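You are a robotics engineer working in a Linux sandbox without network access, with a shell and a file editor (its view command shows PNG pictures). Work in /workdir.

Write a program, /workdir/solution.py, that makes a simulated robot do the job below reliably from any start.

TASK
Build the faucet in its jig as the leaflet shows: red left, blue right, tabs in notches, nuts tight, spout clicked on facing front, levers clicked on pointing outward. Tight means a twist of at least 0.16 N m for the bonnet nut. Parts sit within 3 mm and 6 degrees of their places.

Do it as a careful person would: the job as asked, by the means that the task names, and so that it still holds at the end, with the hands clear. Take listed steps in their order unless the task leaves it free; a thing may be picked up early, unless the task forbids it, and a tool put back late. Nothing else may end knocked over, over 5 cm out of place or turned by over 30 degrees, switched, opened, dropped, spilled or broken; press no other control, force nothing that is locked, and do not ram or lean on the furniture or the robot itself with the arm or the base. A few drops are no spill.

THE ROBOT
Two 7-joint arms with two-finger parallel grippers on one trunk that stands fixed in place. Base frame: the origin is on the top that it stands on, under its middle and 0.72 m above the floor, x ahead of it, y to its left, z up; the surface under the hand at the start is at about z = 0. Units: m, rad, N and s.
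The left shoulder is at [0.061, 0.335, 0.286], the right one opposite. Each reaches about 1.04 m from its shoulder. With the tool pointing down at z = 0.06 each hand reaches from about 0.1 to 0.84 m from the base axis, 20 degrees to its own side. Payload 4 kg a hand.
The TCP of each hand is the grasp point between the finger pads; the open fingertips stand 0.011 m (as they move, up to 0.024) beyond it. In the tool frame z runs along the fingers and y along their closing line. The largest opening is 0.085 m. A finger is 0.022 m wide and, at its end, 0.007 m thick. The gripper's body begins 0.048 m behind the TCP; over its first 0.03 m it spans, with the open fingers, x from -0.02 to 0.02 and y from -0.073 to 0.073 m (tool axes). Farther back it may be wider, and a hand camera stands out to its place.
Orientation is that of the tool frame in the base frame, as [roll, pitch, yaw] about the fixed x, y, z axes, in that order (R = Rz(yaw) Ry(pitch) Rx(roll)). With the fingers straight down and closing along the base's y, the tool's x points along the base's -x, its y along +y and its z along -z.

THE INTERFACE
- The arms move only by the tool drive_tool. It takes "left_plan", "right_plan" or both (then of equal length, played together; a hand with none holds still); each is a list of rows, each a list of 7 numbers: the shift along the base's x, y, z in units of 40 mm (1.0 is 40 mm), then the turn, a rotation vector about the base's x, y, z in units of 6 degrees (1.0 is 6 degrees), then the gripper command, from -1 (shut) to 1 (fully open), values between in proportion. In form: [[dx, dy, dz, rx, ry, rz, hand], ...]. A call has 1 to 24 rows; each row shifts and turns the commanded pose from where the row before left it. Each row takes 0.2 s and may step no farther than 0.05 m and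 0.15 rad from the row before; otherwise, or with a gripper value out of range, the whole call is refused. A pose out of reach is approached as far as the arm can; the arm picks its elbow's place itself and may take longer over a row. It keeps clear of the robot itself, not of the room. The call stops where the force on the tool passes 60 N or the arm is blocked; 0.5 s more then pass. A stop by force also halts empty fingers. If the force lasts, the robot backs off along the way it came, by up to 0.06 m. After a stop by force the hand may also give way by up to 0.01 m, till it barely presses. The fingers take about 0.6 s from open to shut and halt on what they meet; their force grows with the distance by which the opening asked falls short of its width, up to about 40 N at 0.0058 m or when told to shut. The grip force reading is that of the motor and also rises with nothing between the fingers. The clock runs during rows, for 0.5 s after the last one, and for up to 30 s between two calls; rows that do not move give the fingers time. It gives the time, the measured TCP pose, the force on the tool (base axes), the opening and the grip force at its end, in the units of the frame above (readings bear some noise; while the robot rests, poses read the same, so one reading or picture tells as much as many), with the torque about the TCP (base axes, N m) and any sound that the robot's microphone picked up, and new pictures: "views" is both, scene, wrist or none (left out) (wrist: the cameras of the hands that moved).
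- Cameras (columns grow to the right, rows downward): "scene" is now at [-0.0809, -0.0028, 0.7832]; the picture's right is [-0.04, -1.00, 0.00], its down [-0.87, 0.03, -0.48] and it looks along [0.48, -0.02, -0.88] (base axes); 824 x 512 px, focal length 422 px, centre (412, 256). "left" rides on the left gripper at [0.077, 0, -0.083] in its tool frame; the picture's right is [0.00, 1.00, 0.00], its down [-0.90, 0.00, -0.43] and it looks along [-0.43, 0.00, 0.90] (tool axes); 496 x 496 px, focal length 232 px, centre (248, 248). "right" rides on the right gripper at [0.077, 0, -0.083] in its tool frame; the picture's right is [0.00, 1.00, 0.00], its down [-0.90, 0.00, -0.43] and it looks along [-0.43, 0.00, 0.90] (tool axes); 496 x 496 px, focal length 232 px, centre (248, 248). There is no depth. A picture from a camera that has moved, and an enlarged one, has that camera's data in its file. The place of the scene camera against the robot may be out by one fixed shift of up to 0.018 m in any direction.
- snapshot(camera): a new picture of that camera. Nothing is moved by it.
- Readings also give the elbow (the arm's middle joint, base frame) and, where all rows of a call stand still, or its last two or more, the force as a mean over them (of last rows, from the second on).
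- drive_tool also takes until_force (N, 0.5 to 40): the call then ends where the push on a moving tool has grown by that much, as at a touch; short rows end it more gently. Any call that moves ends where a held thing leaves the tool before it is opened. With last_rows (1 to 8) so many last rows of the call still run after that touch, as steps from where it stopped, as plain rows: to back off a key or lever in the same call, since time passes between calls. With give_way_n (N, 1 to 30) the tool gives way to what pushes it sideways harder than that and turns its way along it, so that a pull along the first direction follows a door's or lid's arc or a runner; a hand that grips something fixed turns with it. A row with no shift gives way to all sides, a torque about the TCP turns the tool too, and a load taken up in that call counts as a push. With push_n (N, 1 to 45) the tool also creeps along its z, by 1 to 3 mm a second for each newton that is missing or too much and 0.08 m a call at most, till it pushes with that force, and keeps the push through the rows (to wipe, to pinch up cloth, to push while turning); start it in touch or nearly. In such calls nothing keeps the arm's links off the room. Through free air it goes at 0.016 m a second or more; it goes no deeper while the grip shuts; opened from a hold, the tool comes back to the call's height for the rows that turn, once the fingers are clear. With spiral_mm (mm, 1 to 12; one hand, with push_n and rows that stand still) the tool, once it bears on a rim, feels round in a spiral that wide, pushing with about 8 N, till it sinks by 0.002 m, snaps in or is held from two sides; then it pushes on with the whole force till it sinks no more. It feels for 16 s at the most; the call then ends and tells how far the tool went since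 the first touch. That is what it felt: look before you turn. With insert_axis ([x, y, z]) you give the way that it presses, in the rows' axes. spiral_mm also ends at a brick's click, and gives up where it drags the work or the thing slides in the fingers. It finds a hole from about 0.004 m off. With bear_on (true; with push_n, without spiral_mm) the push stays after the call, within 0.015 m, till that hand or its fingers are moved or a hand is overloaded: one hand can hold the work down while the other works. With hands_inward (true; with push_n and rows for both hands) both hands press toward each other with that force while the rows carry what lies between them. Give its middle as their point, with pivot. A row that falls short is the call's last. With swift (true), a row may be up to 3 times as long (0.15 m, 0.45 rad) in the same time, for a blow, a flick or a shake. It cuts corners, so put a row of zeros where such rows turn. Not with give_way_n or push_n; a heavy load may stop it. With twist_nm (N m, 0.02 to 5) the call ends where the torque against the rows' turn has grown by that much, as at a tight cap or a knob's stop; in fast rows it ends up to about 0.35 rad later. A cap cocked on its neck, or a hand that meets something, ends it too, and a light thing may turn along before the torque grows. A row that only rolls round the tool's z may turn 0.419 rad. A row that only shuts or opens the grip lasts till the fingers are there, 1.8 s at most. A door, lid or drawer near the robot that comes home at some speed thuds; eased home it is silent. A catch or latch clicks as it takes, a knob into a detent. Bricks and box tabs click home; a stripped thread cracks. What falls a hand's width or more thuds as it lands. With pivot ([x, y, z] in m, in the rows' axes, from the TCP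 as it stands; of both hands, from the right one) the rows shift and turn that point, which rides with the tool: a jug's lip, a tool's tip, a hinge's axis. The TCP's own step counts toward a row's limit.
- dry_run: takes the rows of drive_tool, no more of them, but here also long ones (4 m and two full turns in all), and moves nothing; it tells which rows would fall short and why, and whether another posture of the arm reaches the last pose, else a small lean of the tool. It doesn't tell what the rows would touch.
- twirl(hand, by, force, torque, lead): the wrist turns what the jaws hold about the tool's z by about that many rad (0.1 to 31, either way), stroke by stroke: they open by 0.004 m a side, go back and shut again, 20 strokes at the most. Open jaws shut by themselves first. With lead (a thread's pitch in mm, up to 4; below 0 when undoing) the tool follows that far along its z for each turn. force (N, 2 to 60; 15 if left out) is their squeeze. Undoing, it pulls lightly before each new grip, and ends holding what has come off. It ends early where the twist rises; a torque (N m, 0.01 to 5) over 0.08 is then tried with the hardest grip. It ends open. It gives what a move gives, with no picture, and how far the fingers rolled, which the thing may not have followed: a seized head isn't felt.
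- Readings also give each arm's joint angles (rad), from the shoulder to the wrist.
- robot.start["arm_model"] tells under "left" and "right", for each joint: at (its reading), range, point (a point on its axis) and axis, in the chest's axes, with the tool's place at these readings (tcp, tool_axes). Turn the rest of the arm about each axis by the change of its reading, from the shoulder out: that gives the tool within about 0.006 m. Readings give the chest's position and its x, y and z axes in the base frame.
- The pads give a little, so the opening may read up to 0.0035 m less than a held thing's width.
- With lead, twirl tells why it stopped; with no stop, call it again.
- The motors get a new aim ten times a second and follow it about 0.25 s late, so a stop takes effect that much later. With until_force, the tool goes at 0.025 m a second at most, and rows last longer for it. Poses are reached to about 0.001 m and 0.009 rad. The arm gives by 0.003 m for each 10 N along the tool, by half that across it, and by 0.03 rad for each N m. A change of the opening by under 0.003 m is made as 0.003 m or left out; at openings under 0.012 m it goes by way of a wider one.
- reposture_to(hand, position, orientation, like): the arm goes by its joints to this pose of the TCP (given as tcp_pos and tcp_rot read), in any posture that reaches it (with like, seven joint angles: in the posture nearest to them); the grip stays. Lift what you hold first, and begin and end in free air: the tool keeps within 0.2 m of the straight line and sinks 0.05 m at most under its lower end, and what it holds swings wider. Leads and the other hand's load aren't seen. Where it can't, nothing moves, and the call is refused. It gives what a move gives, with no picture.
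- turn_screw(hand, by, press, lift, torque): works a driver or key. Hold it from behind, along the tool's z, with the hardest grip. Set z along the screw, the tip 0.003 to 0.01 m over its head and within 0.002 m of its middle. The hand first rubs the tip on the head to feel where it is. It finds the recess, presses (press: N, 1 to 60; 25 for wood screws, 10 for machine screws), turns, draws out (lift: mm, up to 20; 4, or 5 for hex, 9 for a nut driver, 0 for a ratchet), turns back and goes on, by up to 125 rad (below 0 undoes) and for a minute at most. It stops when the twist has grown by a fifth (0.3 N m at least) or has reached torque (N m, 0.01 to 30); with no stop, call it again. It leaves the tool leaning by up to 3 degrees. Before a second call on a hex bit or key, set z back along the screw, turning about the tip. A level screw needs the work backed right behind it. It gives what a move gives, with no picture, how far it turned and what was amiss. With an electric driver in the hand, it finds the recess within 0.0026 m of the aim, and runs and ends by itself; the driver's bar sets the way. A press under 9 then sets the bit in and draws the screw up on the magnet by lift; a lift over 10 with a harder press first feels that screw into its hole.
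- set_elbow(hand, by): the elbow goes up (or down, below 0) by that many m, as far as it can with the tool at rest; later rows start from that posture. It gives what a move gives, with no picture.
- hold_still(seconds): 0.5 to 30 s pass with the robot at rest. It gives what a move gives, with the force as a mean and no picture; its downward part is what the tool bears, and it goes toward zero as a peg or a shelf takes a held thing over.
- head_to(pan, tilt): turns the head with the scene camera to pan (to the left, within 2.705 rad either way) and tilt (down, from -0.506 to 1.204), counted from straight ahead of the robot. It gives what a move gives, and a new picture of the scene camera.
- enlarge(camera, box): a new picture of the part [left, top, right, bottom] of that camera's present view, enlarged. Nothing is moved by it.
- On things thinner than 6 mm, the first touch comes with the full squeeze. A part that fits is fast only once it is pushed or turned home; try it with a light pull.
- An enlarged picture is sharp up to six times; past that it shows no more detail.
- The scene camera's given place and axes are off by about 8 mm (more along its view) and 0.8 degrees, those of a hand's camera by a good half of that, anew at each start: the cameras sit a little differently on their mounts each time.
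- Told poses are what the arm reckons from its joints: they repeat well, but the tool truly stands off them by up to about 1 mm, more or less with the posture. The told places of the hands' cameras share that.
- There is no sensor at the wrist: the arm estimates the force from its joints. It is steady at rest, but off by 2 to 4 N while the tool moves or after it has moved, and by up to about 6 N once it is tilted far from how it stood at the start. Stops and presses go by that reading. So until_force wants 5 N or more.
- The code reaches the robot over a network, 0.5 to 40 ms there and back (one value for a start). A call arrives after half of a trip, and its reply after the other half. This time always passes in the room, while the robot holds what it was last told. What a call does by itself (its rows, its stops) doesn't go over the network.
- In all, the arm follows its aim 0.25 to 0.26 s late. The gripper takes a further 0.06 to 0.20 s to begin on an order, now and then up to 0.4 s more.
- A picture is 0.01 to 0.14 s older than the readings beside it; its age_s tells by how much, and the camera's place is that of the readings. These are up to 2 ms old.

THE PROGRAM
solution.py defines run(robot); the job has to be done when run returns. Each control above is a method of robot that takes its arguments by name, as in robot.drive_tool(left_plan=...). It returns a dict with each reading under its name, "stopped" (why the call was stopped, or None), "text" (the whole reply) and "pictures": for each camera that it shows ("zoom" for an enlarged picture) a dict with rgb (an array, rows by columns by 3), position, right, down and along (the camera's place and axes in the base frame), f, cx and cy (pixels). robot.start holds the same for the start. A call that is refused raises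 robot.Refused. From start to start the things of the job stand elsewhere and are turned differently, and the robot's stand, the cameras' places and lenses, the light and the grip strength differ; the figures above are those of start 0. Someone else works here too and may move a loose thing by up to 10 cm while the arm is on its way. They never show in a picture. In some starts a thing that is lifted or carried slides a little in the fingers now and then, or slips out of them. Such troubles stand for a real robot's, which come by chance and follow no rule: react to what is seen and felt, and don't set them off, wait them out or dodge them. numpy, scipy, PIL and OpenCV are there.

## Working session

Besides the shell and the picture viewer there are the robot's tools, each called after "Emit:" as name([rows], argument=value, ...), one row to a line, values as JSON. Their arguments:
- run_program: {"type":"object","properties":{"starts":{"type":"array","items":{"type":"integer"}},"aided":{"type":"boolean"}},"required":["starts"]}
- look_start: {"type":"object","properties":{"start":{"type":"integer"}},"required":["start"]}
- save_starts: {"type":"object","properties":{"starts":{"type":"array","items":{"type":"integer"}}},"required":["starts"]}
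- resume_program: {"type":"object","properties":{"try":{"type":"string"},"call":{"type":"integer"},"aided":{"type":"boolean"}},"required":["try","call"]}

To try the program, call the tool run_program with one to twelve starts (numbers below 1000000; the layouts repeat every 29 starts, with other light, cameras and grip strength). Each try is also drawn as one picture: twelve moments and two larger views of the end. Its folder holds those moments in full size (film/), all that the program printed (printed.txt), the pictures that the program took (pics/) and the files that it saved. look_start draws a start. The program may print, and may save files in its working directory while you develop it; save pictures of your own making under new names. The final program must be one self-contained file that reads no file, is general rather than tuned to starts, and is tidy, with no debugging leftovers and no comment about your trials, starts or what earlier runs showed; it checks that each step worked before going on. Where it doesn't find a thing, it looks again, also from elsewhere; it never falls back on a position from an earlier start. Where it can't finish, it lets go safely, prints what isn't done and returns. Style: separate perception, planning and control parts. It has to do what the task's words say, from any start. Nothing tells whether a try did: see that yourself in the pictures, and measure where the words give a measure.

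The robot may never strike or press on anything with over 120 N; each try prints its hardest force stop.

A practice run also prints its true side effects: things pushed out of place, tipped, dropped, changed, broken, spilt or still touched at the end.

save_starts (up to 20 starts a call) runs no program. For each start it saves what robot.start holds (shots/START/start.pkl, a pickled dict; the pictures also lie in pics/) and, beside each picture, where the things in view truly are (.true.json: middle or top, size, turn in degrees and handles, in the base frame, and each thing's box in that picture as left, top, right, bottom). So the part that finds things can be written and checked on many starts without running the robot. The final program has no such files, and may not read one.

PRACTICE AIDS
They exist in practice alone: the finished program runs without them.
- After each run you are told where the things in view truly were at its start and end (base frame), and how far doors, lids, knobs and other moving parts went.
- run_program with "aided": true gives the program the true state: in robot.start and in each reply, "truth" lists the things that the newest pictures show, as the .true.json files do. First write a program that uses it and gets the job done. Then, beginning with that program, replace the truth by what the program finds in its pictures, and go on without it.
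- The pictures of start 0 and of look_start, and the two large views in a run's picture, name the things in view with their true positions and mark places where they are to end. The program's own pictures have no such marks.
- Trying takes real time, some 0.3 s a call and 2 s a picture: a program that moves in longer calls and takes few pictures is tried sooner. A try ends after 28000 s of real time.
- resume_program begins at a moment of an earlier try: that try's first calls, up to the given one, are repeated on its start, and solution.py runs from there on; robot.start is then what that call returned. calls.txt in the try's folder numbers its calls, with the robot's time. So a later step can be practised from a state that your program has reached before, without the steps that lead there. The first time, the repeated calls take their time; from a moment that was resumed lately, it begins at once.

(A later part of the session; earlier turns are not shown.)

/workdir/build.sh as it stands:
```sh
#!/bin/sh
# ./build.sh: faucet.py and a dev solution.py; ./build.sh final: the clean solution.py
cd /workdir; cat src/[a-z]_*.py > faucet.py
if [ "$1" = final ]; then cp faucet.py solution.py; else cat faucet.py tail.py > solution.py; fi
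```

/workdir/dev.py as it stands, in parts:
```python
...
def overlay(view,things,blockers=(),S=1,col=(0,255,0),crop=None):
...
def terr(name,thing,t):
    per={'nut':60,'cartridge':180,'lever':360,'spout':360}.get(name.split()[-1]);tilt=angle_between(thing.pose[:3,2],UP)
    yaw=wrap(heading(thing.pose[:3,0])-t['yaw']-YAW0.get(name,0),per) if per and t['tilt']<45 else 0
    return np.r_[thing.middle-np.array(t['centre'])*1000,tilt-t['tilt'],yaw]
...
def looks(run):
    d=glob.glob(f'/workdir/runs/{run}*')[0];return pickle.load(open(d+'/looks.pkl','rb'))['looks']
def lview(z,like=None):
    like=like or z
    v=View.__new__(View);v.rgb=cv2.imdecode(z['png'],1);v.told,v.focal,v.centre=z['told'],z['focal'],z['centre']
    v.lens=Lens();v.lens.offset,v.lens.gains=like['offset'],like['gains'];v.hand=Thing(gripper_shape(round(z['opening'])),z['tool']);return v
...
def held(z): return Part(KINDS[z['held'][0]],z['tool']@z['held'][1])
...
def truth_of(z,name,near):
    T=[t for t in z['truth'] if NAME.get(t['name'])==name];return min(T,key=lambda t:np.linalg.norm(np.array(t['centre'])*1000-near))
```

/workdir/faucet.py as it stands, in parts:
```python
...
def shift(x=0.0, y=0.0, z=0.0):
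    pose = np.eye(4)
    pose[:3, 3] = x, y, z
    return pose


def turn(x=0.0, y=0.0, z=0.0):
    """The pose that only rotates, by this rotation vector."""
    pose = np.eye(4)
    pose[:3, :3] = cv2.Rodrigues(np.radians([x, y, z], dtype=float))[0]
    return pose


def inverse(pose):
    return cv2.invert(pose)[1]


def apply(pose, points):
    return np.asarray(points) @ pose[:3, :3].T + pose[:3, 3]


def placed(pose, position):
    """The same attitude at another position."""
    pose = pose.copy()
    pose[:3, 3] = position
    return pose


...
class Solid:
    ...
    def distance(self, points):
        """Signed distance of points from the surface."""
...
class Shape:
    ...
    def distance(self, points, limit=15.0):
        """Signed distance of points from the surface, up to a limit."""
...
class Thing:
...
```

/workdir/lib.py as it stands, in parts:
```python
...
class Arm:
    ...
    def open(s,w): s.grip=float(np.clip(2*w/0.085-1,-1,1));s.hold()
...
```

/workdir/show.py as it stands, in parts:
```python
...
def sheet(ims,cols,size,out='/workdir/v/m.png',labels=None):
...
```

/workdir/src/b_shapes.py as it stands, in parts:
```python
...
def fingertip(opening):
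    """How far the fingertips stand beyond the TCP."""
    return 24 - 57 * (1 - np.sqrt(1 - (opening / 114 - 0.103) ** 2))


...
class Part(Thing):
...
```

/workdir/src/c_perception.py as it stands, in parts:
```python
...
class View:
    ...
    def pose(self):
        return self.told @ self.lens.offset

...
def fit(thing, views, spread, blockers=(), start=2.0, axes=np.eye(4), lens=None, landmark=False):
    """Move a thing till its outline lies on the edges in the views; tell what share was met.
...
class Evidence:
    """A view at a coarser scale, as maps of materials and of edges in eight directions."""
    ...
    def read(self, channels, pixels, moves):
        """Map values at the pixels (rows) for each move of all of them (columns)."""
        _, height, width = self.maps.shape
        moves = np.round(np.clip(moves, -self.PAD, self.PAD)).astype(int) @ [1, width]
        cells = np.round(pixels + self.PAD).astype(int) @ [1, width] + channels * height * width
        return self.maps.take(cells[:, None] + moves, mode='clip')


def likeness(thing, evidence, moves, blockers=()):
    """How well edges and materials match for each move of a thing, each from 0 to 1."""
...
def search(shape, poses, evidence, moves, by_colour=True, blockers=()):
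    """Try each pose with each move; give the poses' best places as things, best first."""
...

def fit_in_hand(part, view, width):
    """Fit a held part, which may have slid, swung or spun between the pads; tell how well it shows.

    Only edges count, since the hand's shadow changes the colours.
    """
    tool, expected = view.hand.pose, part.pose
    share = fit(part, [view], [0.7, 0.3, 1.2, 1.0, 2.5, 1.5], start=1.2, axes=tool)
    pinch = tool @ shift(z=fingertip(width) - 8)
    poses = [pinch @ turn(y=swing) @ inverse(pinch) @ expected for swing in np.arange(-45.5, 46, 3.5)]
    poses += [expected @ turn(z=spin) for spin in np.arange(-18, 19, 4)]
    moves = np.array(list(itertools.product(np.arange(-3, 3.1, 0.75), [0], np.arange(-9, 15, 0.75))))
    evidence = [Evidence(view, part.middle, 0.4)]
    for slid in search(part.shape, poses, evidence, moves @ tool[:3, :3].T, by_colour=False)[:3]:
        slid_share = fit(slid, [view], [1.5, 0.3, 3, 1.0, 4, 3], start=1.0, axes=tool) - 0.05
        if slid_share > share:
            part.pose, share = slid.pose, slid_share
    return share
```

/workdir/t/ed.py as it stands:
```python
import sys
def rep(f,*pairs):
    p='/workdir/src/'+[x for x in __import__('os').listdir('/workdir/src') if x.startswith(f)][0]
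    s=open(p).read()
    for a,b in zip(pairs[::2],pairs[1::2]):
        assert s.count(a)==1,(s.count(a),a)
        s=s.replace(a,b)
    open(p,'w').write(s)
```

```bash
cd /workdir; cat lg.sh; ls runs/027*; LOOKS=1 ./lg.sh "026*start18" "." 3000 | awk '/fill spout/{f=1} f' | head -80 | cut -c1-220
```

```text
#!/bin/bash
# lg.sh run from-pattern [lines] : compact log
f=$(ls -d /workdir/runs/$1*|head -1)/log.txt
grep -v "settle a\|dry_run every\|refit_body${LOOKS:+XX}" $f | { [ -n "$LOOKS" ] && cat || grep -v "<look"; } | sed 's/stopped in row [0-9]* ([a-z]* hand): //; s/the force on the tool changed by.*/TOUCH/; s/drive_tool //; s/  */ /g; s/\[ /[/g' | cut -c1-170 | sed -n "/$2/,\$p" | head -${3:-60}
runs/027_start15:
calls.txt
film
film.png
log.txt
looks.pkl
pics
printed.txt
solution.py

runs/027_start29:
calls.txt
film
film.png
log.txt
looks.pkl
pics
printed.txt
solution.py
 522 fill spout ==================== t 891.0 cpu 90.21 wait 1847.36
 522 inspect
 525 <look 80 [461.5 36.6 222.3 0. -0. 120.1] 
 526 ELBOW set from -20.91 to -17.28 [189.9 151.1 644. ] moved [-0.4 0.3 -0.1]
 528 <look 81 [317.3 -58.3 221.4 0. 0.2 119.7] 
 528 <locate spout 0.36 [459.5 -57.8 11.5 0. 179.7] ERR[-0.4 0.4 -1.8 0. -0.3] 
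 528 <locate spout 0.36 [459.5 -57.8 11.5 0. 179.7] ERR[-0.4 0.4 -1.8 0. -0.3] 
 529 <plan_step mounts True cost 0.36 w 20.8 lean 0.06 open 34.8 34.8 [459.5 -57.8 103.4 -0. -0. 179.7] [419.9 62. 177.9 0.1 0. 90.4] 
 529 take
 530 grip 34.6
 531 ELBOW set from -19.22 to -13.02 [118. 145.7 659.9] moved [0.3 -0.2 0.9]
 533 ELBOW set from -31.54 to -5.61 [230.9 139. 619.9] moved [-0.3 0. 0. ]
 535 <look 82 [459. -58.1 148.5 -0.2 0.3 180.1] 
 535 <quality 0.3 [458.9 -57.9 11.6 0.2 -179.8] ERR[-0.8 -0.1 -1.6 0.2 0.2] 
 536 . {'until_force': 9} t 909.0 [458.7 -57.7 103. ] F [0.7 -0.7 1.8] w 34.6 None 
 537 grip 20.9
 537 <take opening 20.9 of 20.8 
 539 insert
 540 ELBOW set from -25.29 to -10.5 [236.7 105.1 594.9] moved [0.2 0.3 -0.4]
 542 ELBOW set from -25.3 to -19.95 [196.9 110.1 618.1] moved [0.3 0.4 -0.1]
 544 ELBOW set from -18.19 to -12.45 [154.1 197. 674. ] moved [0.2 0.3 -0.3]
 546 <look 83 [420.2 62.3 207.7 -0.2 0. 90. ] 
 546 <fit_in_hand 0.21 change [31.1 0.3 -11.7] [-0. 28. 0.2] ERR[-0.8 1.3 -0.4 1.2 -0.3] 
 550 <hold_at miss [1.4 0.8 3. ] [-0.1 -0.4 0.2] 
 551 . {'until_force': 6} t 926.5 [421. 62.7 188.1] F [0.1 1.5 -2. ] w 20.9 TOUCH
 551 <push_on at [1.7 10.8 0.4 -0. ] 
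 552 <look 84 [421. 62.7 188.1 0.2 -0.3 90.3] 
 552 <fit_in_hand 0.19 change [22.2 0. -16.1] [0.5 19.5 0.5] ERR[-0.1 1.3 -0.1 -12.7 -0.4] 
 557 <hold_at miss [-0.1 -0. 0.7] [0.2 -0.2 0.2] 
 558 . {'until_force': 6} t 932.1 [419.8 62.1 192.5] F [1.9 1.5 -0.9] w 20.9 TOUCH
 558 <push_on at [0.6 15.2 0.3 0.2] 
 559 <look 85 [419.8 62.1 192.5 0.2 -0.2 90.5] 
 559 <fit_in_hand 0.18 change [7.6 1.4 2.8] [-0.9 7.6 0.5] ERR[-0.5 4.6 -7.1 -24.6 0.1] 
 560 . {'push_n': 8, 'spiral_mm': 3} t 939.6 [416.8 65.1 185.2] F [-0.6 0.3 2.3] w 20.9 it sank and bears again, or is held from 
 561 . {'until_force': 6} t 940.6 [417. 65.2 185.1] F [1.1 1. 1.5] w 20.9 TOUCH
 561 <push_on at [4.1 7.8 1.6 0.6] 
 567 <hold_at miss [0.1 0.5 0.6] [0.7 -0.1 0.1] 
 568 . {'until_force': 6} t 946.4 [420.1 62. 194.3] F [-0.8 1.6 -3.2] w 20.9 TOUCH
 568 <push_on at [0.7 17. 0.6 0.2] 
 569 <look 86 [420.1 62. 194.3 0.6 0.1 90.5] 
 569 <fit_in_hand 0.15 change [3.5 1.3 8.5] [0.2 3.9 15.1] ERR[10.4 2.2 -9.3 -28.8 -14.7] 
 570 . {'push_n': 8, 'spiral_mm': 3} t 949.1 [420. 66. 188.2] F [0.1 0.5 -2.7] w 20.9 it sank and bears again, or is held from 
 571 . {'until_force': 6} t 950.2 [420.1 66.2 188. ] F [0.7 -0.2 -0.9] w 20.9 TOUCH
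 571 <push_on at [4. 10.7 1.5 0.2] 
 576 <hold_at miss [-0. -0.5 -0.3] [0.2 -0.1 0.2] 
 577 . {'until_force': 6} t 955.4 [419.4 62.3 190.6] F [1.6 1.1 -0.8] w 20.9 TOUCH
 577 <push_on at [1. 13.3 0.4 0.2] 
 578 <look 87 [419.4 62.3 190.6 0.4 -0.1 90.5] 
 578 <fit_in_hand 0.09 change [24.4 0.7 -17.3] [-0.3 21.7 0.3] ERR[-1. 0.6 -2.8 -10.7 0.2] 
 579 . {'push_n': 8, 'spiral_mm': 3} t 958.4 [420. 64.3 185.1] F [0.3 0.2 0.7] w 20.9 it sank and bears again, or is held from 
 580 . {'until_force': 6} t 959.4 [420.1 64.4 185. ] F [0.5 0.3 0.2] w 20.9 TOUCH
 580 <push_on at [2.3 7.7 1.3 -0.8] 
 582 SETBACK insert the part does not go on to its place
 582 make_safe
 584 set_down
 585 ELBOW set from -20.77 to -14.5 [157. 184. 669.] moved [0. 0. -0.5]
 587 ELBOW set from -17.86 to -12.44 [198.1 221. 669.1] moved [-0.2 0.5 1. ]
 589 <look 88 [479.9 161.9 115.3 -1. 0. 89.6] 
 589 <fit_in_hand 0.19 change [14.5 1.7 -2.9] [-1. 13.3 0.7] ERR[-0.8 2.8 -6.3 -20.6 -0. ] 
 590 <hold_at miss [-0.1 0. 0.6] [0. 0.1 0.1] 
 591 . {'until_force': 5} t 971.4 [479.4 162.4 90.7] F [0.1 -0.9 -0.7] w 20.9 None 
 593 inspect
 594 ELBOW set from -21.39 to -4.89 [249.9 235. 650.1] moved [-0.3 0. -0.2]
 598 <look 89 [479.8 206.8 208.9 -0.2 -0.3 90. ] 
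 599 ELBOW set from -14.61 to -8.43 [207. 250. 671.9] moved [0.1 0.1 0. ]
 601 <look 90 [479.8 304.2 208.7 -0.2 0. 150.2] 
 601 <locate spout 0.16 [477.4 238.1 -15. 2.3 -88.1] ERR[-0.5 -4.9 11.4 -36.7 -178.1] 
 601 <locate spout 0.15 [476.7 238.7 -17.9 0. -88.2] ERR[-0.9 -7.1 6.8 -39. -178.2] (1.1s)
 601 make_safe
 601 survey
 602 ELBOW set from -23.35 to -9.4 [209. 280. 676.] moved [0.2 -0.3 0.1]
 604 ELBOW set from -18.44 to -11.86 [176.1 274.9 686.9] moved [0.2 0.7 -0.2]
 606 <look 91 [643.2 49.4 305.2 0.3 -0. 269.7] 
 607 ELBOW set from -48.47 to -13.61 [366. 169.1 526. ] moved [-0.2 -0.2 0.1]
 609 ELBOW set from -14.69 to -14.65 [368.1 169.9 523.9] moved [-0.1 0.1 -0.5]
 611 <look 92 [559.3 46.9 310.9 -0. -0.1 269.9] 
 612 ELBOW set from -28.37 to -23.01 [262.2 148.1 607.1] moved [0. 0. -0.8]
 614 <look 93 [464. 48.1 310.3 -0. -0.1 269.9] 
 615 ELBOW set from -21.48 to -14.87 [183. 181. 659.9] moved [0. -0.7 -0.3]
 617 <look 94 [374.5 48.2 310.3 -0. -0. 269.4] 
```

```bash
cd /workdir; tail -30 runs/027_start15/log.txt | cut -c1-200; cat t/a.py | head -60
```

```text
 220   <look 30 [369.5  62.  154.1   0.3   0.  104.7] 
 220   <fit_in_hand 0.76 change [0.5 0.1 0.6] [-0.   0.9  0.2] ERR[-0.7  0.7 -0.8  0.6 -0.5] 
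 221   settle asked [-0.5 -0.2 -7.1] [0.6 0.1 0.3] got [-0.9 -0.5 -7.3] [0.5 0.2 0.1] lag [ 0.3 -0.4 -0.6] [ 0.1  0.1 -0.3]
 222   settle asked [0.3 0.3 0.2] [-0. -0.  0.] got [0.2 0.  0.4] [-0.1 -0.2 -0. ] lag [ 0.2 -0.7 -0.4] [-0.  -0.  -0.3]
 222   <hold_at miss [-0.1 -0.5  0.2] [-0.2 -0.1 -0.2] 
 223   . drive_tool {'until_force': 6} t 295.3 [369.6  62.1 133. ] F [ 0.5 -1.8 -0.3] w 8.8 stopped in row 6 (left hand): the force on the tool changed by as much 
 223   <push_on at [ 0.7 16.   0.4 -0.2] 
 223  drive_home
 224   bear aim [369.6  62.1 129. ] at [369.6  62.1 133. ] F [-1.3 -0.1  7.8] 
 225   bear aim [369.5  62.2 125. ] at [369.6  61.5 130.6] F [-2.  -0.6 11. ] 
 226   bear aim [369.4  62.7 121. ] at [369.6  61.4 129.6] F [-1.5 -0.4 16.7] 
 227   bear aim [369.3  63.2 117. ] at [369.5  61.8 126.8] F [-2.4 -1.  19. ] 
 228   bear aim [369.2  63.5 113. ] at [369.4  61.6 123.1] F [-2.6 -0.2 18.8] 
 229   bear aim [369.2  63.9 109. ] at [369.5  61.7 118.4] F [-3.6  0.2 18.9] 
 230   bear aim [369.1  64.3 105. ] at [369.5  62.1 116.2] F [-3.8  0.  22.1] 
 231   bear aim [368.9  64.4 101. ] at [369.5  62.1 116.2] F [-5.5 -0.6 30.5] 
 232   bear aim [368.7  64.4  97. ] at [369.3  62.1 113.9] F [-5.7  0.5 34.7] 
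 233   bear aim [369.3  62.1 113.9] at [368.9  61.8 113.8] F [ 2.  -0.6 -0.7] 
 235  examine
 236   ELBOW set from -16.77 to -11.22 [152.8 177.  667. ] moved [ 0.1 -0.2 -0.5]
 240   <look 31 [467.5 111.2 185.1  -0.1   0.3  90.1] 
 241   ELBOW set from -19.07 to -13.15 [207.9 186.  653.1] moved [0.1 0.2 0.1]
 243   <look 32 [418.8 109.4 185.8  -0.   -0.4  30. ] 
 243   <refit_body 0.59 [419.2  62.7   0.1   0.1 179.7] 
 243   <locate blue cartridge 0.54 [368.7  62.7  63.8   0.   89.8] ERR[-0.3  0.6 -0.2  0.  -0.2] 
 243   <locate blue cartridge 0.54 [368.7  62.6  63.8   0.   89.9] ERR[-0.3  0.6 -0.2  0.  -0.1] 
 243   <locate blue cartridge 0.36 [367.6  62.9  72.    0.   89. ] ERR[-1.4  0.9  8.   0.  -1. ] 
 243  <examine True off place [ 0.6 -0.2  0.1  0.2] fast False ERR[-0.3  0.6 -0.2  0.  -0.1] (4.3s)
 243 RSS 277
 243 END cpu 45.87 wait 437.74 real 486.09
from dev import *
L=looks('026_start18')
z=L[28];w=lworld(z);V=[lview(L[28]),lview(L[29])];p=min(w.loose,key=lambda p:np.linalg.norm(p.middle-[630,17,22]));k=p.kind
for att,rad in ((k.rests,9),(k.rests+k.tumbles,20)):
    s,q=locate(w,k,V,[p.pose]+[placed(a,p.middle-a[:3,:3]@k.shape.middle) for a in att],rad,np.arange(-12,13,2.4),w.things(but=p));print(s,q.pose[:3,3],lean(q.pose))
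for i in (83,84,85,88):
    z=L[i];p=held(z);v=lview(z);t=time.time();s=fit_in_hand(p,v,20.8);print(i,round(s,2),terr('spout',p,truth_of(z,'spout',p.middle)),time.time()-t)
i=[i for i,z in enumerate(L) if i>90 and 'wide_views' in z['tag']][0];z=L[i];w=lworld(z);w.loose=[p for p in w.loose if p.kind.name!='spout']
t=time.time();f=spot_parts(w,[lview(x) for x in L[i:i+6]],[KINDS['spout']],True);print([terr('spout',p,truth_of(L[89],'spout',p.middle)) for p in f],time.time()-t)
for p in f:
    w.loose.append(p);r=lreach(z,18);pl=leaflet_places(KINDS)[10]
    for j in range(3):
        t=time.time();tr,m=plan_step(w,r,p,pl);print(m,tr.cost,r.state(p.pose@tr.grasp.pose),r.state(tr.goal@tr.grasp.pose),time.time()-t);p.pose=tr.goal
        if m: break
```

```bash
cd /workdir; export OPENBLAS_NUM_THREADS=1 PYTHONPATH=$PYTHONPATH:/workdir; ./build.sh; cat show.py; cat > t/b.py <<'E'
from dev import *
L=looks('026_start18');ims=[]
for i in (83,84,85,88):
    z=L[i];p=held(z);v=lview(z);a=overlay(v,[p],col=(255,0,0));t=time.time();s=fit_in_hand(p,v,20.8);print(i,round(s,2),terr('spout',p,truth_of(z,'spout',p.middle)),time.time()-t, truth_of(z,'spout',p.middle))
    ims+=[a,overlay(v,[p])]
sheet(ims,4,400)
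E
python t/b.py
```

```text
import sys,pickle,numpy as np,cv2
def sheet(ims,cols,size,out='/workdir/v/m.png',labels=None):
    o=[]
    for k,i in enumerate(ims):
        i=cv2.resize(np.ascontiguousarray(i),(size,int(i.shape[0]*size/i.shape[1])),interpolation=cv2.INTER_AREA if i.shape[1]>size else cv2.INTER_CUBIC)
        if labels: cv2.putText(i,str(labels[k]),(3,12),0,.42,(255,255,0))
        o.append(i)
    h=max(i.shape[0] for i in o)
    M=np.zeros((h*((len(o)+cols-1)//cols),size*cols,3),'u1')
    for k,i in enumerate(o): M[h*(k//cols):h*(k//cols)+i.shape[0],size*(k%cols):size*(k%cols+1)]=i
    cv2.imwrite(out,M[...,::-1])
if __name__=='__main__':
    R=pickle.load(open(sys.argv[1]+'/rec.pkl','rb'))
    idx=eval(sys.argv[4]) if len(sys.argv)>4 else range(len(R))
    sheet([R[i]['rgb'] for i in idx],int(sys.argv[2]),int(sys.argv[3]),labels=[f"{i} {R[i]['tag']}" for i in idx])
83 0.34 [-0.83 -0.14 -2.27  0.3  -0.22] 0.24199795722961426 {'name': 'gooseneck spout', 'centre': [0.421, 0.102, 0.168], 'size': [0.024, 0.117, 0.141], 'yaw': 180.0, 'tilt': 27, 'foot_top_z': [0.078, 0.257]}
84 0.24 [  0.14 -11.79 -34.67   4.42  -0.53] 0.2122647762298584 {'name': 'gooseneck spout', 'centre': [0.421, 0.105, 0.163], 'size': [0.024, 0.117, 0.141], 'yaw': -180.0, 'tilt': 32, 'foot_top_z': [0.072, 0.254]}
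85 0.33 [ -0.35 -13.86 -32.78  12.7   -0.03] 0.20325064659118652 {'name': 'gooseneck spout', 'centre': [0.42, 0.104, 0.168], 'size': [0.024, 0.117, 0.141], 'yaw': -180.0, 'tilt': 32, 'foot_top_z': [0.077, 0.259]}
88 0.04 [ -0.79   2.86   2.15 -32.37   0.34] 0.22863483428955078 {'name': 'gooseneck spout', 'centre': [0.481, 0.204, 0.089], 'size': [0.024, 0.117, 0.141], 'yaw': 179.0, 'tilt': 35, 'foot_top_z': [-0.003, 0.18]}
```

View /workdir/v/m.png

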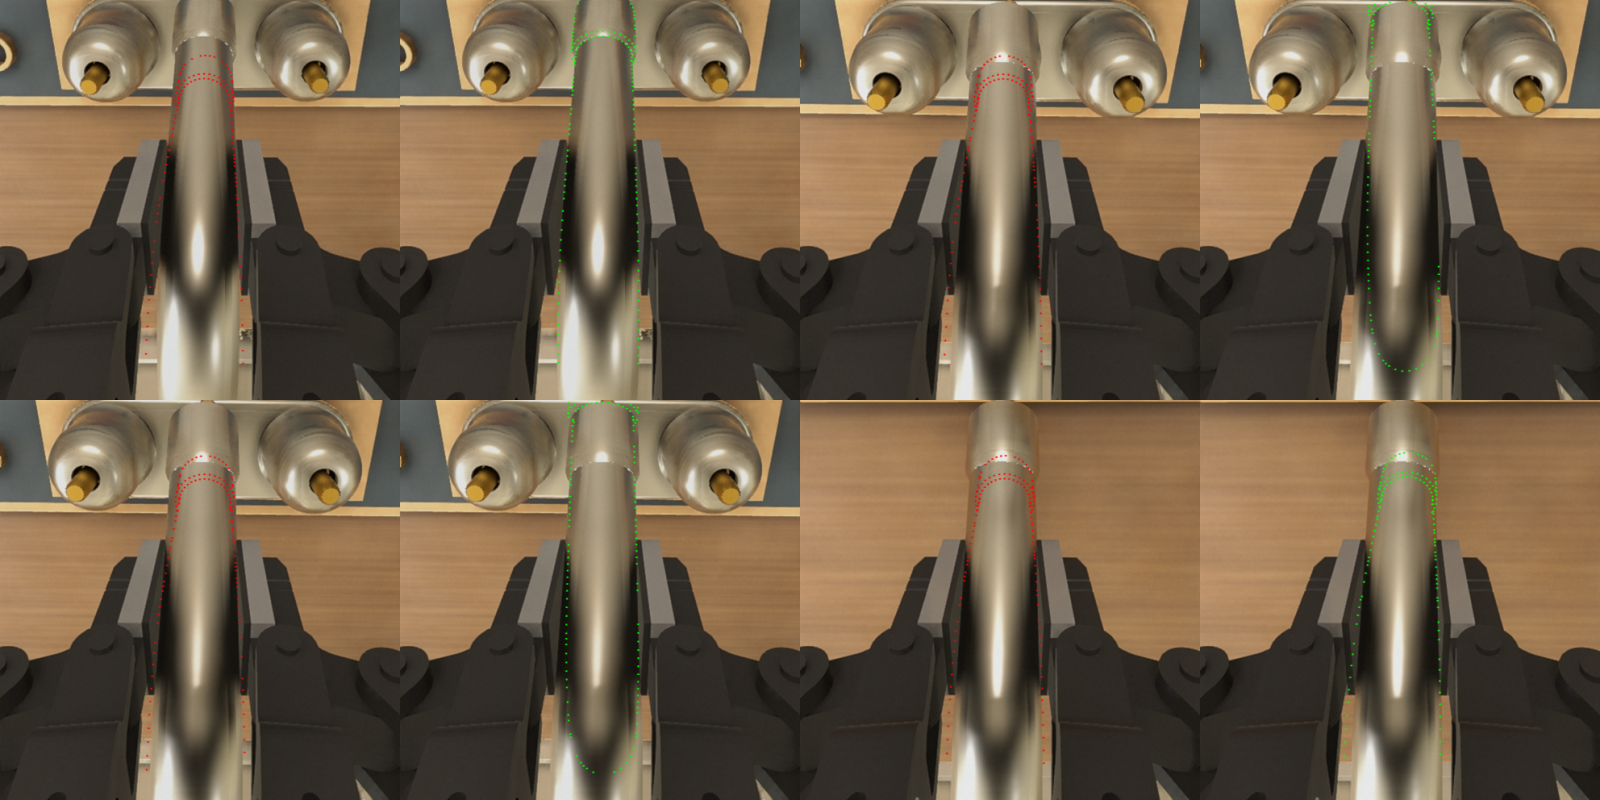

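```bash
cd /workdir; export OPENBLAS_NUM_THREADS=1 PYTHONPATH=$PYTHONPATH:/workdir; cat > t/e8.py <<'E'
from ed import rep
rep('c','''    pinch = tool @ shift(z=fingertip(width) - 8)
    poses = [pinch @ turn(y=swing) @ inverse(pinch) @ expected for swing in np.arange(-45.5, 46, 3.5)]
    poses += [expected @ turn(z=spin) for spin in np.arange(-18, 19, 4)]
    moves = np.array(list(itertools.product(np.arange(-3, 3.1, 0.75), [0], np.arange(-9, 15, 0.75))))
    evidence = [Evidence(view, part.middle, 0.4)]
    for slid in search(part.shape, poses, evidence, moves @ tool[:3, :3].T, by_colour=False)[:3]:
        slid_share = fit(slid, [view], [1.5, 0.3, 3, 1.0, 4, 3], start=1.0, axes=tool) - 0.05
        if slid_share > share:
''','''    pinch, evidence, found = tool @ shift(z=fingertip(width) - 8), [Evidence(view, part.middle, 0.4)], []
    slides = np.array(list(itertools.product(np.arange(-3, 3.1, 0.75), [0], np.arange(-21, 15, 0.75))))
    changes = [(swing, 0) for swing in np.arange(-45.5, 46, 3.5)] + [(0, spin) for spin in range(-18, 19, 4)]
    for swing, spin in changes:
        swung = pinch @ turn(y=swing)
        thing = Thing(part.shape, swung @ inverse(pinch) @ expected @ turn(z=spin))
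        moves = slides @ swung[:3, :3].T
        scores = likeness(thing, evidence, moves)[0] * (1 - 0.004 * np.abs(slides[:, 2]) - 0.002 * abs(swing))
        found.append((scores.max(), Thing(part.shape, shift(*moves[scores.argmax()]) @ thing.pose)))
    for _, slid in sorted(found, key=lambda item: -item[0])[:4]:
        slid_share = fit(slid, [view], [1.5, 0.3, 3, 1.0, 4, 3], start=1.0, axes=tool) - 0.05
        if slid_share > share:
''')
E
cd t; python e8.py; cd ..; ./build.sh; python t/b.py | cut -c1-70
cat > t/t_inhand.py <<'E'
from dev import *
import collections
for run in sys.argv[1:]:
    L=looks(run)
    for i,z in enumerate(L):
        if 'look_in_hand' in z['tag'] and z['truth']:
            p=held(z);v=lview(z);n=p.kind.name;e0=terr(n,p,truth_of(z,n,p.middle));s=fit_in_hand(p,v,z['opening']);e=terr(n,p,truth_of(z,n,p.middle))
            bad=np.abs(e[:2]).max()>2 or abs(e[2])>3 or abs(e[3])>3
            if bad or s<0.3 or np.abs(e0-e).max()>3: print(run,i,n,round(s,2),'before',e0,'after',e,'BAD'*bool(bad))
E
python t/t_inhand.py 026_start{13,18,26,32,36,8} 023_start{0,22,24,39,48}
```

```text
83 0.34 [-0.79 -0.64 -0.63 -0.39 -0.36] 0.2630019187927246 {'name': 'g
84 0.34 [  0.03 -13.59 -23.21  -3.67  -0.17] 0.253756046295166 {'name'
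85 0.34 [ -0.29 -13.   -23.63   0.75   0.56] 0.2362351417541504 {'name
88 0.36 [ -1.24 -15.76 -24.39   3.75   0.92] 0.25049853324890137 {'nam
026_start13 77 spout 0.21 before [ 1.97  0.63 27.38 -2.38 -1.27] after [ 1.74 -7.22 59.44 42.21 -0.44] BAD
026_start13 78 spout 0.55 before [ 0.23  1.77  0.06 -3.97 -0.38] after [ 0.2   0.4  -2.   -0.38  0.17] 
026_start13 84 red lever 0.6 before [ 0.07  0.03 -0.01  0.38 -0.03] after [ 0.21  0.13  1.67  4.41 -0.09] BAD
026_start18 52 collar 0.83 before [-2.16  1.05  0.34 -5.77  0.  ] after [-0.69 -0.13  0.32 -1.87  0.  ] 
026_start18 83 spout 0.34 before [ -0.8    5.53  17.08 -26.82  -0.01] after [-0.79 -0.64 -0.65 -0.37 -0.36] 
026_start18 84 spout 0.36 before [ -0.14   3.08   2.8  -31.61   0.33] after [  0.12 -14.9  -23.88   7.73  -0.79] BAD
026_start18 85 spout 0.36 before [ -0.52   3.48   2.2  -31.69   0.5 ] after [ -0.33 -12.89 -23.96  -0.03   0.64] BAD
026_start18 86 spout 0.39 before [ -0.34   2.54   2.32 -31.36   0.5 ] after [ -0.18 -13.01 -24.27  -5.14   0.14] BAD
026_start18 87 spout 0.36 before [ -0.96   2.75   1.44 -31.59   0.5 ] after [ -0.87 -12.67 -25.22  -7.32   0.63] BAD
026_start18 88 spout 0.33 before [ -0.79   2.8    3.05 -34.03   0.59] after [ -1.28 -15.92 -24.3    4.86   0.96] BAD
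026_start26 29 ring 0.75 before [ 0.58 -1.48  0.11 -4.88  0.  ] after [ 0.28 -1.23  0.03 -0.13  0.  ] 
026_start26 84 red lever 0.63 before [-0.8  -1.07  0.23  0.33 -0.2 ] after [-0.18 -0.59  1.71  4.62  0.1 ] BAD
026_start26 92 blue lever 0.63 before [-1.32 -0.62  0.56  0.24  0.12] after [-1.29 -0.47  1.98  5.31 -0.1 ] BAD
026_start32 92 red lever 0.54 before [ 0.2  -0.99  2.15 -4.63 -0.86] after [ 0.76 -1.11  1.68 -4.22 -1.24] BAD
026_start36 98 red lever 0.55 before [ 0.83 -0.32  0.26 -4.53  0.91] after [-0.14  0.74  1.36 -3.29  1.27] BAD
023_start0 35 blue cartridge 0.69 before [ 0.66 -0.67  2.34  0.09  0.  ] after [-0.35 -0.87 -0.86  0.9   0.  ] 
023_start24 100 red lever 0.62 before [-0.1  -0.36 -0.66 -0.97 -0.32] after [-0.08 -0.37  1.37  3.36  0.29] BAD
023_start39 70 bell 0.78 before [-0.27  0.48  1.2  -4.84  0.  ] after [ 0.38 -0.35  0.58 -0.23  0.  ] 
023_start48 82 spout 0.53 before [-0.18  0.3   1.94 -3.55  1.13] after [-0.24  0.71 -2.12  0.45  0.77] 
```

```bash
cd /workdir; export OPENBLAS_NUM_THREADS=1 PYTHONPATH=$PYTHONPATH:/workdir; LOOKS=1 ./lg.sh "026*start13" "fill spout" 50 | grep -v ELBOW | cut -c1-150; cat > t/b.py <<'E'
from dev import *
ims=[]
for run,i in (('026_start13',77),('026_start13',78),('026_start13',84),('026_start26',92)):
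    L=looks(run);z=L[i];p=held(z);v=lview(z);a=overlay(v,[p],col=(255,0,0));t=time.time();s=fit_in_hand(p,v,z['opening']);n=p.kind.name;print(i,round(s,2),terr(n,p,truth_of(z,n,p.middle)))
    ims+=[a,overlay(v,[p])]
sheet(ims,4,400)
E
python t/b.py
```

```text
 459 fill spout ==================== t 833.2 cpu 74.3 wait 1798.97
 459 inspect
 462 <look 74 [462.9 37.1 221.7 0.1 0.1 120.1] 
 465 <look 75 [318.3 -59.4 222.1 -0.1 -0.1 120.1] 
 465 <locate spout 0.34 [459.4 -58.1 12.8 0. 180. ] ERR[-0.4 -0.1 -0.5 0. -0. ] 
 465 <locate spout 0.34 [459.4 -58.1 12.8 0. 180. ] ERR[-0.4 -0.1 -0.5 0. -0. ] 
 466 <plan_step mounts True cost 0.37 w 20.8 lean 0.18 open 34.8 34.8 [459.4 -58.1 104.7 0. -0. 180. ] [420.1 61.8 178.1 0.2 0.1 90.7] 
 466 take
 467 grip 34.8
 472 <look 76 [459.6 -58.3 149.9 -0.2 -0. 180.2] 
 472 <quality 0.21 [459.8 -58. 13. 0.1 -179.9] ERR[-0.2 -0.2 -0.4 0.1 0.1] 
 473 . {'until_force': 9} t 850.4 [459.5 -58.3 104.5] F [1.8 2. 0.7] w 34.8 None 
 474 grip 20.8
 474 <take opening 20.8 of 20.8 
 476 insert
 485 <look 77 [422.3 60.2 222.1 -0.1 -0.6 90.7] 
 485 <fit_in_hand 0.17 change [2. 2.2 0.4] [-2.1 1.6 -0.3] ERR[2.1 0.5 25.7 -0.7 -1. ] 
 489 <hold_at miss [1. 1. -0.9] [-0.1 -0.2 -0.1] 
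 490 . {'until_force': 6} t 869.1 [420.7 61.3 194.7] F [0.4 1.5 -1.5] w 20.8 TOUCH
 490 <push_on at [1.1 17.1 0.2 -0.1] 
 491 <look 78 [420.7 61.3 194.7 0. -0. 90.6] 
 491 <fit_in_hand 0.55 change [5.6 -0.6 -0.9] [0.2 3.6 -0.6] ERR[0.2 0.4 -2. -0.4 0.2] 
 497 <hold_at miss [0.8 -0.5 0.3] [0. 0.1 0.1] 
 498 . {'until_force': 6} t 876.0 [420.4 62.3 177.4] F [1.7 1. 3.2] w 20.8 TOUCH
 498 <push_on at [0.7 0.5 0.1 0.1] 
 498 drive_home
 499 bear aim [420.4 62.3 173.4] at [420.7 62.2 177.3] F [0.2 2.2 11. ] 
 500 bear aim [420.1 62.4 169.4] at [420.8 62.1 177.3] F [0.1 2.7 16.2] 
 501 bear aim [419.8 62.7 165.4] at [420.8 62. 177.1] F [-1.2 3.5 23.8] 
 502 . {} t 878.9 [420.4 62.8 175.9] F [-3.4 5. 28.8] w 20.8 None ['heard: snap']
 502 bear aim [419.3 63. 161.4] at [420.4 62.8 175.9] F [-3.4 5. 28.8] 
 503 bear aim [420.4 62.8 175.9] at [420.3 62.8 175.9] F [2. 0.8 1.8] 
 505 examine
 511 <look 79 [467.3 147.3 281.6 0. -0. 119.8] 
 514 <look 80 [371.4 147.6 281.3 0.1 0.3 60.1] 
 514 <refit_body 0.44 [420.5 62.5 0.3 0.2 -179.1] 
 514 <locate spout 0.47 [420.2 62.2 86.7 0. 91.2] ERR[0.2 -0. -1.6 0. 0.2] 
 514 <examine True off place [0.5 0.4 0.2 0.3] fast True ERR[0.2 -0. -1.6 0. 0.2] (7.1s)
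 514 fill left lever ==================== t 898.6 cpu 83.61 wait 1935.5
 514 inspect
 517 <look 81 [231.6 53.7 184.5 -0.1 0.1 60.1] 
77 0.21 [ 1.74 -7.22 59.44 42.21 -0.44]
78 0.55 [ 0.2   0.4  -2.   -0.38  0.17]
84 0.6 [ 0.21  0.13  1.67  4.41 -0.09]
92 0.63 [-1.29 -0.47  1.98  5.31 -0.1 ]
```

View /workdir/v/m.png

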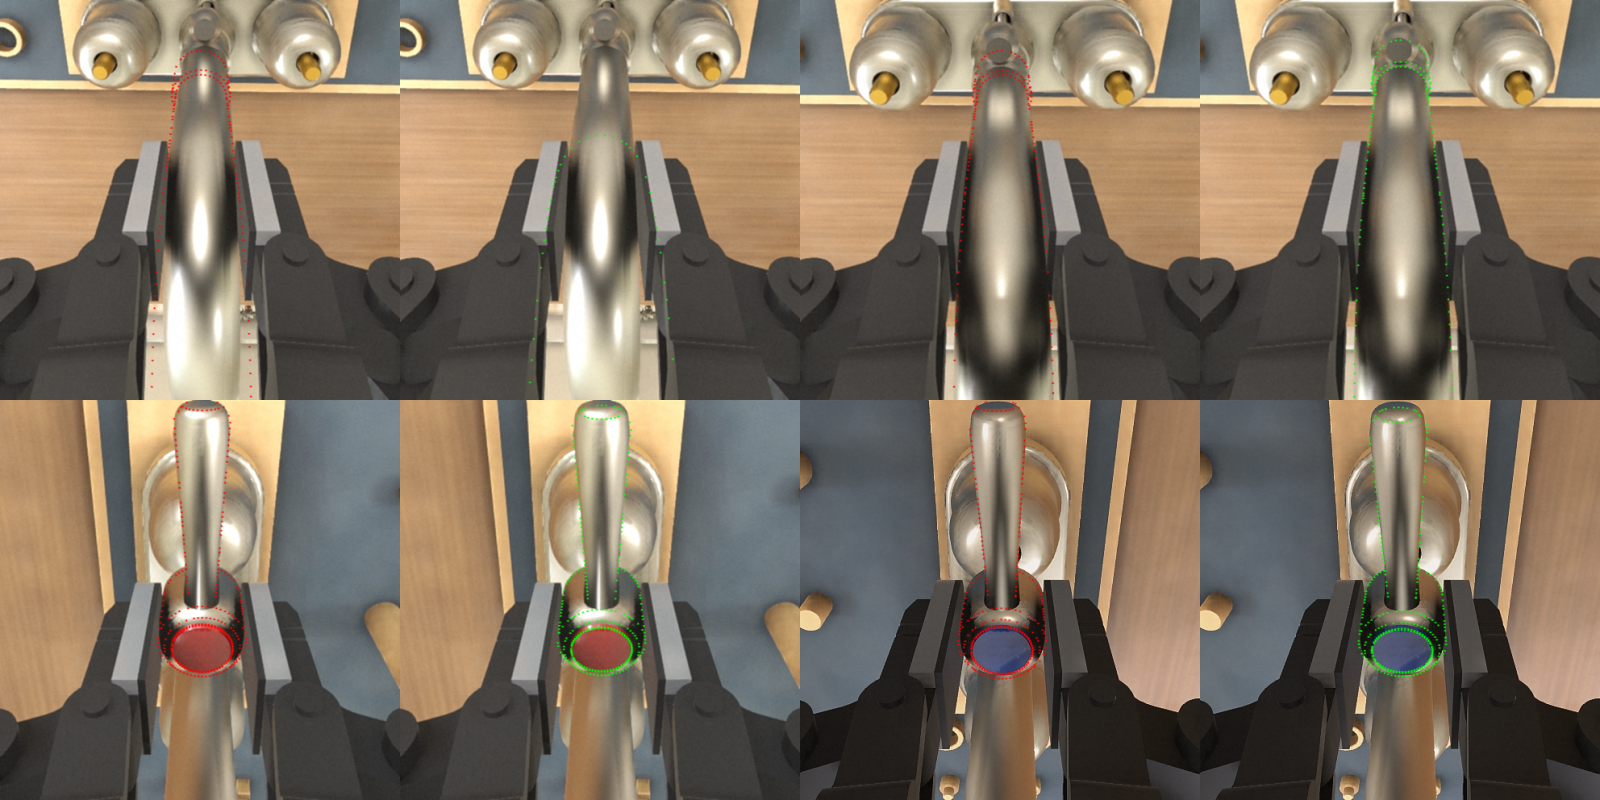

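```bash
cd /workdir; export OPENBLAS_NUM_THREADS=1 PYTHONPATH=$PYTHONPATH:/workdir; cat > t/e9.py <<'E'
from ed import rep
import re
s=open('../src/c_perception.py').read()
i=s.index('def fit_in_hand')
s=s[:i]+'''def slid_things(part, view, width):
    """The part as it may have slid, swung or spun between the pads, best match first."""
    pinch, evidence, found = view.hand.pose @ shift(z=fingertip(width) - 8), Evidence(view, part.middle, 0.4), []
    pad = apply(pinch, list(itertools.product((-8, 0, 8), [width / 2 - 1], range(-26, 8, 3))))
    reach = min(0.5 * part.shape.radius + 3, 33)
    slides = np.array(list(itertools.product(np.arange(-3, 3.1, 0.75), [0], np.arange(-reach, reach, 0.75))))
    changes = [(swing, 0) for swing in np.arange(-45.5, 46, 3.5)] + [(0, spin) for spin in range(-18, 19, 4)]
    for swing, spin in changes:
        swung = pinch @ turn(y=swing)
        thing = Thing(part.shape, swung @ inverse(pinch) @ part.pose @ turn(z=spin))
        moves = slides @ swung[:3, :3].T
        gripped = thing.distance((pad - moves[:, None]).reshape(-1, 3), 3.0).reshape(len(moves), -1).min(1) < 1.5
        scores = likeness(thing, [evidence], moves)[0] * gripped * (1 - np.abs(slides[:, 2]) / 300 - abs(swing) / 400)
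        found.append((scores.max(), Thing(part.shape, shift(*moves[scores.argmax()]) @ thing.pose)))
    return [thing for _, thing in sorted(found, key=lambda item: -item[0])]


def fit_in_hand(part, view, width):
    """Fit a held part; tell how well it shows. Only edges count, since the hand's shadow changes the colours."""
    others = slid_things(part, view, width)[:4]
    share = fit(part, [view], [0.7, 0.3, 1.2, 1.0, 2.5, 1.5], start=1.2, axes=view.hand.pose)
    for slid in others:
        slid_share = fit(slid, [view], [1.5, 0.3, 3, 1.0, 4, 3], start=1.0, axes=view.hand.pose) - 0.05
        if slid_share > share:
            part.pose, share = slid.pose, slid_share
    return share
'''
open('../src/c_perception.py','w').write(s)
E
cd t; python e9.py; cd ..; ./build.sh; time python t/t_inhand.py 026_start{13,18,26,32,36,8} 023_start{0,22,24,39,48}
```

```text
026_start13 77 spout 0.19 before [ 1.97  0.63 27.38 -2.38 -1.27] after [ 1.79  0.04 43.88 30.78 -0.9 ] BAD
026_start13 78 spout 0.55 before [ 0.23  1.77  0.06 -3.97 -0.38] after [ 0.2   0.4  -2.   -0.38  0.17] 
026_start13 84 red lever 0.6 before [ 0.07  0.03 -0.01  0.38 -0.03] after [ 0.19  0.15  1.65  4.36 -0.08] BAD
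026_start18 52 collar 0.83 before [-2.16  1.05  0.34 -5.77  0.  ] after [-0.69 -0.13  0.32 -1.87  0.  ] 
026_start18 83 spout 0.34 before [ -0.8    5.53  17.08 -26.82  -0.01] after [-0.79 -0.64 -0.65 -0.37 -0.36] 
026_start18 84 spout 0.37 before [ -0.14   3.08   2.8  -31.61   0.33] after [  0.19 -16.73 -23.85  14.4   -0.9 ] BAD
026_start18 85 spout 0.28 before [ -0.52   3.48   2.2  -31.69   0.5 ] after [ -0.18 -17.08 -24.48  13.69   0.45] BAD
026_start18 86 spout 0.38 before [ -0.34   2.54   2.32 -31.36   0.5 ] after [ -0.19 -13.02 -24.13  -3.98   0.1 ] BAD
026_start18 87 spout 0.35 before [ -0.96   2.75   1.44 -31.59   0.5 ] after [ -0.71 -14.91 -24.07   7.81   0.17] BAD
026_start18 88 spout 0.33 before [ -0.79   2.8    3.05 -34.03   0.59] after [ -1.28 -15.92 -24.3    4.86   0.96] BAD
026_start26 29 ring 0.75 before [ 0.58 -1.48  0.11 -4.88  0.  ] after [ 0.28 -1.23  0.03 -0.13  0.  ] 
026_start26 84 red lever 0.64 before [-0.8  -1.07  0.23  0.33 -0.2 ] after [-0.13 -0.59  1.79  4.67  0.16] BAD
026_start26 92 blue lever 0.62 before [-1.32 -0.62  0.56  0.24  0.12] after [-2.25 -0.49  2.73  4.46  0.09] BAD
026_start32 92 red lever 0.55 before [ 0.2  -0.99  2.15 -4.63 -0.86] after [ 3.21 -2.49  4.68 -3.32 -2.58] BAD
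026_start36 98 red lever 0.55 before [ 0.83 -0.32  0.26 -4.53  0.91] after [-0.14  0.74  1.36 -3.29  1.27] BAD
023_start0 35 blue cartridge 0.69 before [ 0.66 -0.67  2.34  0.09  0.  ] after [-0.34 -0.87 -0.86  0.91  0.  ] 
023_start24 100 red lever 0.62 before [-0.1  -0.36 -0.66 -0.97 -0.32] after [ 0.07 -0.37  1.13  3.17  0.32] BAD
023_start39 70 bell 0.78 before [-0.27  0.48  1.2  -4.84  0.  ] after [ 0.38 -0.35  0.58 -0.23  0.  ] 
023_start39 88 red lever 0.65 before [ 1.46  0.18 -0.51  0.21 -0.26] after [1.07 0.25 1.19 4.74 0.19] BAD
023_start48 82 spout 0.53 before [-0.18  0.3   1.94 -3.55  1.13] after [-0.24  0.71 -2.12  0.45  0.77] 
real	0m44.506s
user	0m43.855s
sys	0m0.439s
```

```bash
cd /workdir; export OPENBLAS_NUM_THREADS=1 PYTHONPATH=$PYTHONPATH:/workdir; cat > t/b.py <<'E'
from dev import *
ims=[]
for run,i in (('026_start13',77),('026_start18',83),('026_start18',84),('026_start18',88)):
    L=looks(run);z=L[i];p=held(z);v=lview(z);t=truth_of(z,'spout',p.middle)
    P=turn(z=t['yaw']-90)@turn(y=t['tilt']);q=Part(p.kind,placed(P,np.array(t['centre'])*1000-apply(P,p.shape.middle)))
    a=overlay(v,[q],col=(255,0,0))
    print('in tool',apply(inverse(v.hand.pose),q.pose[:3,3]),apply(inverse(v.hand.pose),p.pose[:3,3]))
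    ev=Evidence(v,p.middle,.4)
    print('like truth',likeness(q,[ev],np.zeros((1,3)))[0], [(likeness(s,[ev],np.zeros((1,3)))[0].round(2),terr('spout',s,t)[[1,2,3]].round()) for s in slid_things(p,v,20.8)[:8]])
    s=fit(q,[v],[1.5, 0.3, 3, 1.0, 4, 3], start=1.0, axes=v.hand.pose);print(i,s,terr('spout',q,t))
    ims+=[a,overlay(v,[q])]
sheet(ims,4,400)
E
python t/b.py
```

```text
in tool [  4.31   1.9  116.35] [ 0.38  0.   91.34]
like truth [0.4] [(array([0.5]), array([-8., 57., 39.])), (array([0.52]), array([-7., 62., 42.])), (array([0.49]), array([-1., 46., 32.])), (array([0.43]), array([-6., 56., 35.])), (array([0.19]), array([-2., 36., -2.])), (array([0.18]), array([-1., 47., -2.])), (array([0.27]), array([ 1., 45., -2.])), (array([0.27]), array([-3., 62., 18.]))]
77 0.4219704941659499 [-0.15  0.71 -2.96  0.67  0.88]
in tool [31.21 -0.85 80.64] [-0.44 -0.   91.18]
like truth [0.23] [(array([0.53]), array([ 1., -2., -2.])), (array([0.27]), array([-10.,  62.,  18.])), (array([0.43]), array([-3.,  2., -6.])), (array([0.47]), array([ 0., -2.,  1.])), (array([0.39]), array([  3.,  -2., -13.])), (array([0.47]), array([-0., 47., 11.])), (array([0.47]), array([-2.,  3., -9.])), (array([0.31]), array([  0.,   5., -20.]))]
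83 0.3951985423237831 [-0.03 -0.32 -2.    0.49 -1.37]
in tool [32.38  0.52 59.46] [-0.44 -0.   91.18]
like truth [0.38] [(array([0.33]), array([-3., 31., -0.])), (array([0.46]), array([-16., -27.,  10.])), (array([0.41]), array([-18., -26.,  13.])), (array([0.4]), array([-13., -23.,   3.])), (array([0.3]), array([ 2., 30.,  7.])), (array([0.34]), array([  3.,  -4., -15.])), (array([0.21]), array([-8., 43., 10.])), (array([0.38]), array([-12., -23.,  -1.]))]
84 0.3173862207125512 [-0.05 -0.61 -0.12  0.81 -0.93]
in tool [33.06 -0.05 57.42] [-0.44 -0.   91.18]
like truth [0.26] [(array([0.23]), array([-6., 38.,  3.])), (array([0.06]), array([-12.,  49.,  10.])), (array([0.41]), array([-2., 30., -1.])), (array([0.47]), array([-16., -26.,   8.])), (array([0.26]), array([-10.,  45.,   6.])), (array([0.43]), array([-17., -27.,  11.])), (array([0.19]), array([-8., 39., -4.])), (array([0.29]), array([  4.,  25., -34.]))]
88 0.39677627525027676 [-0.01 -0.58 -3.15  1.53 -0.59]
```

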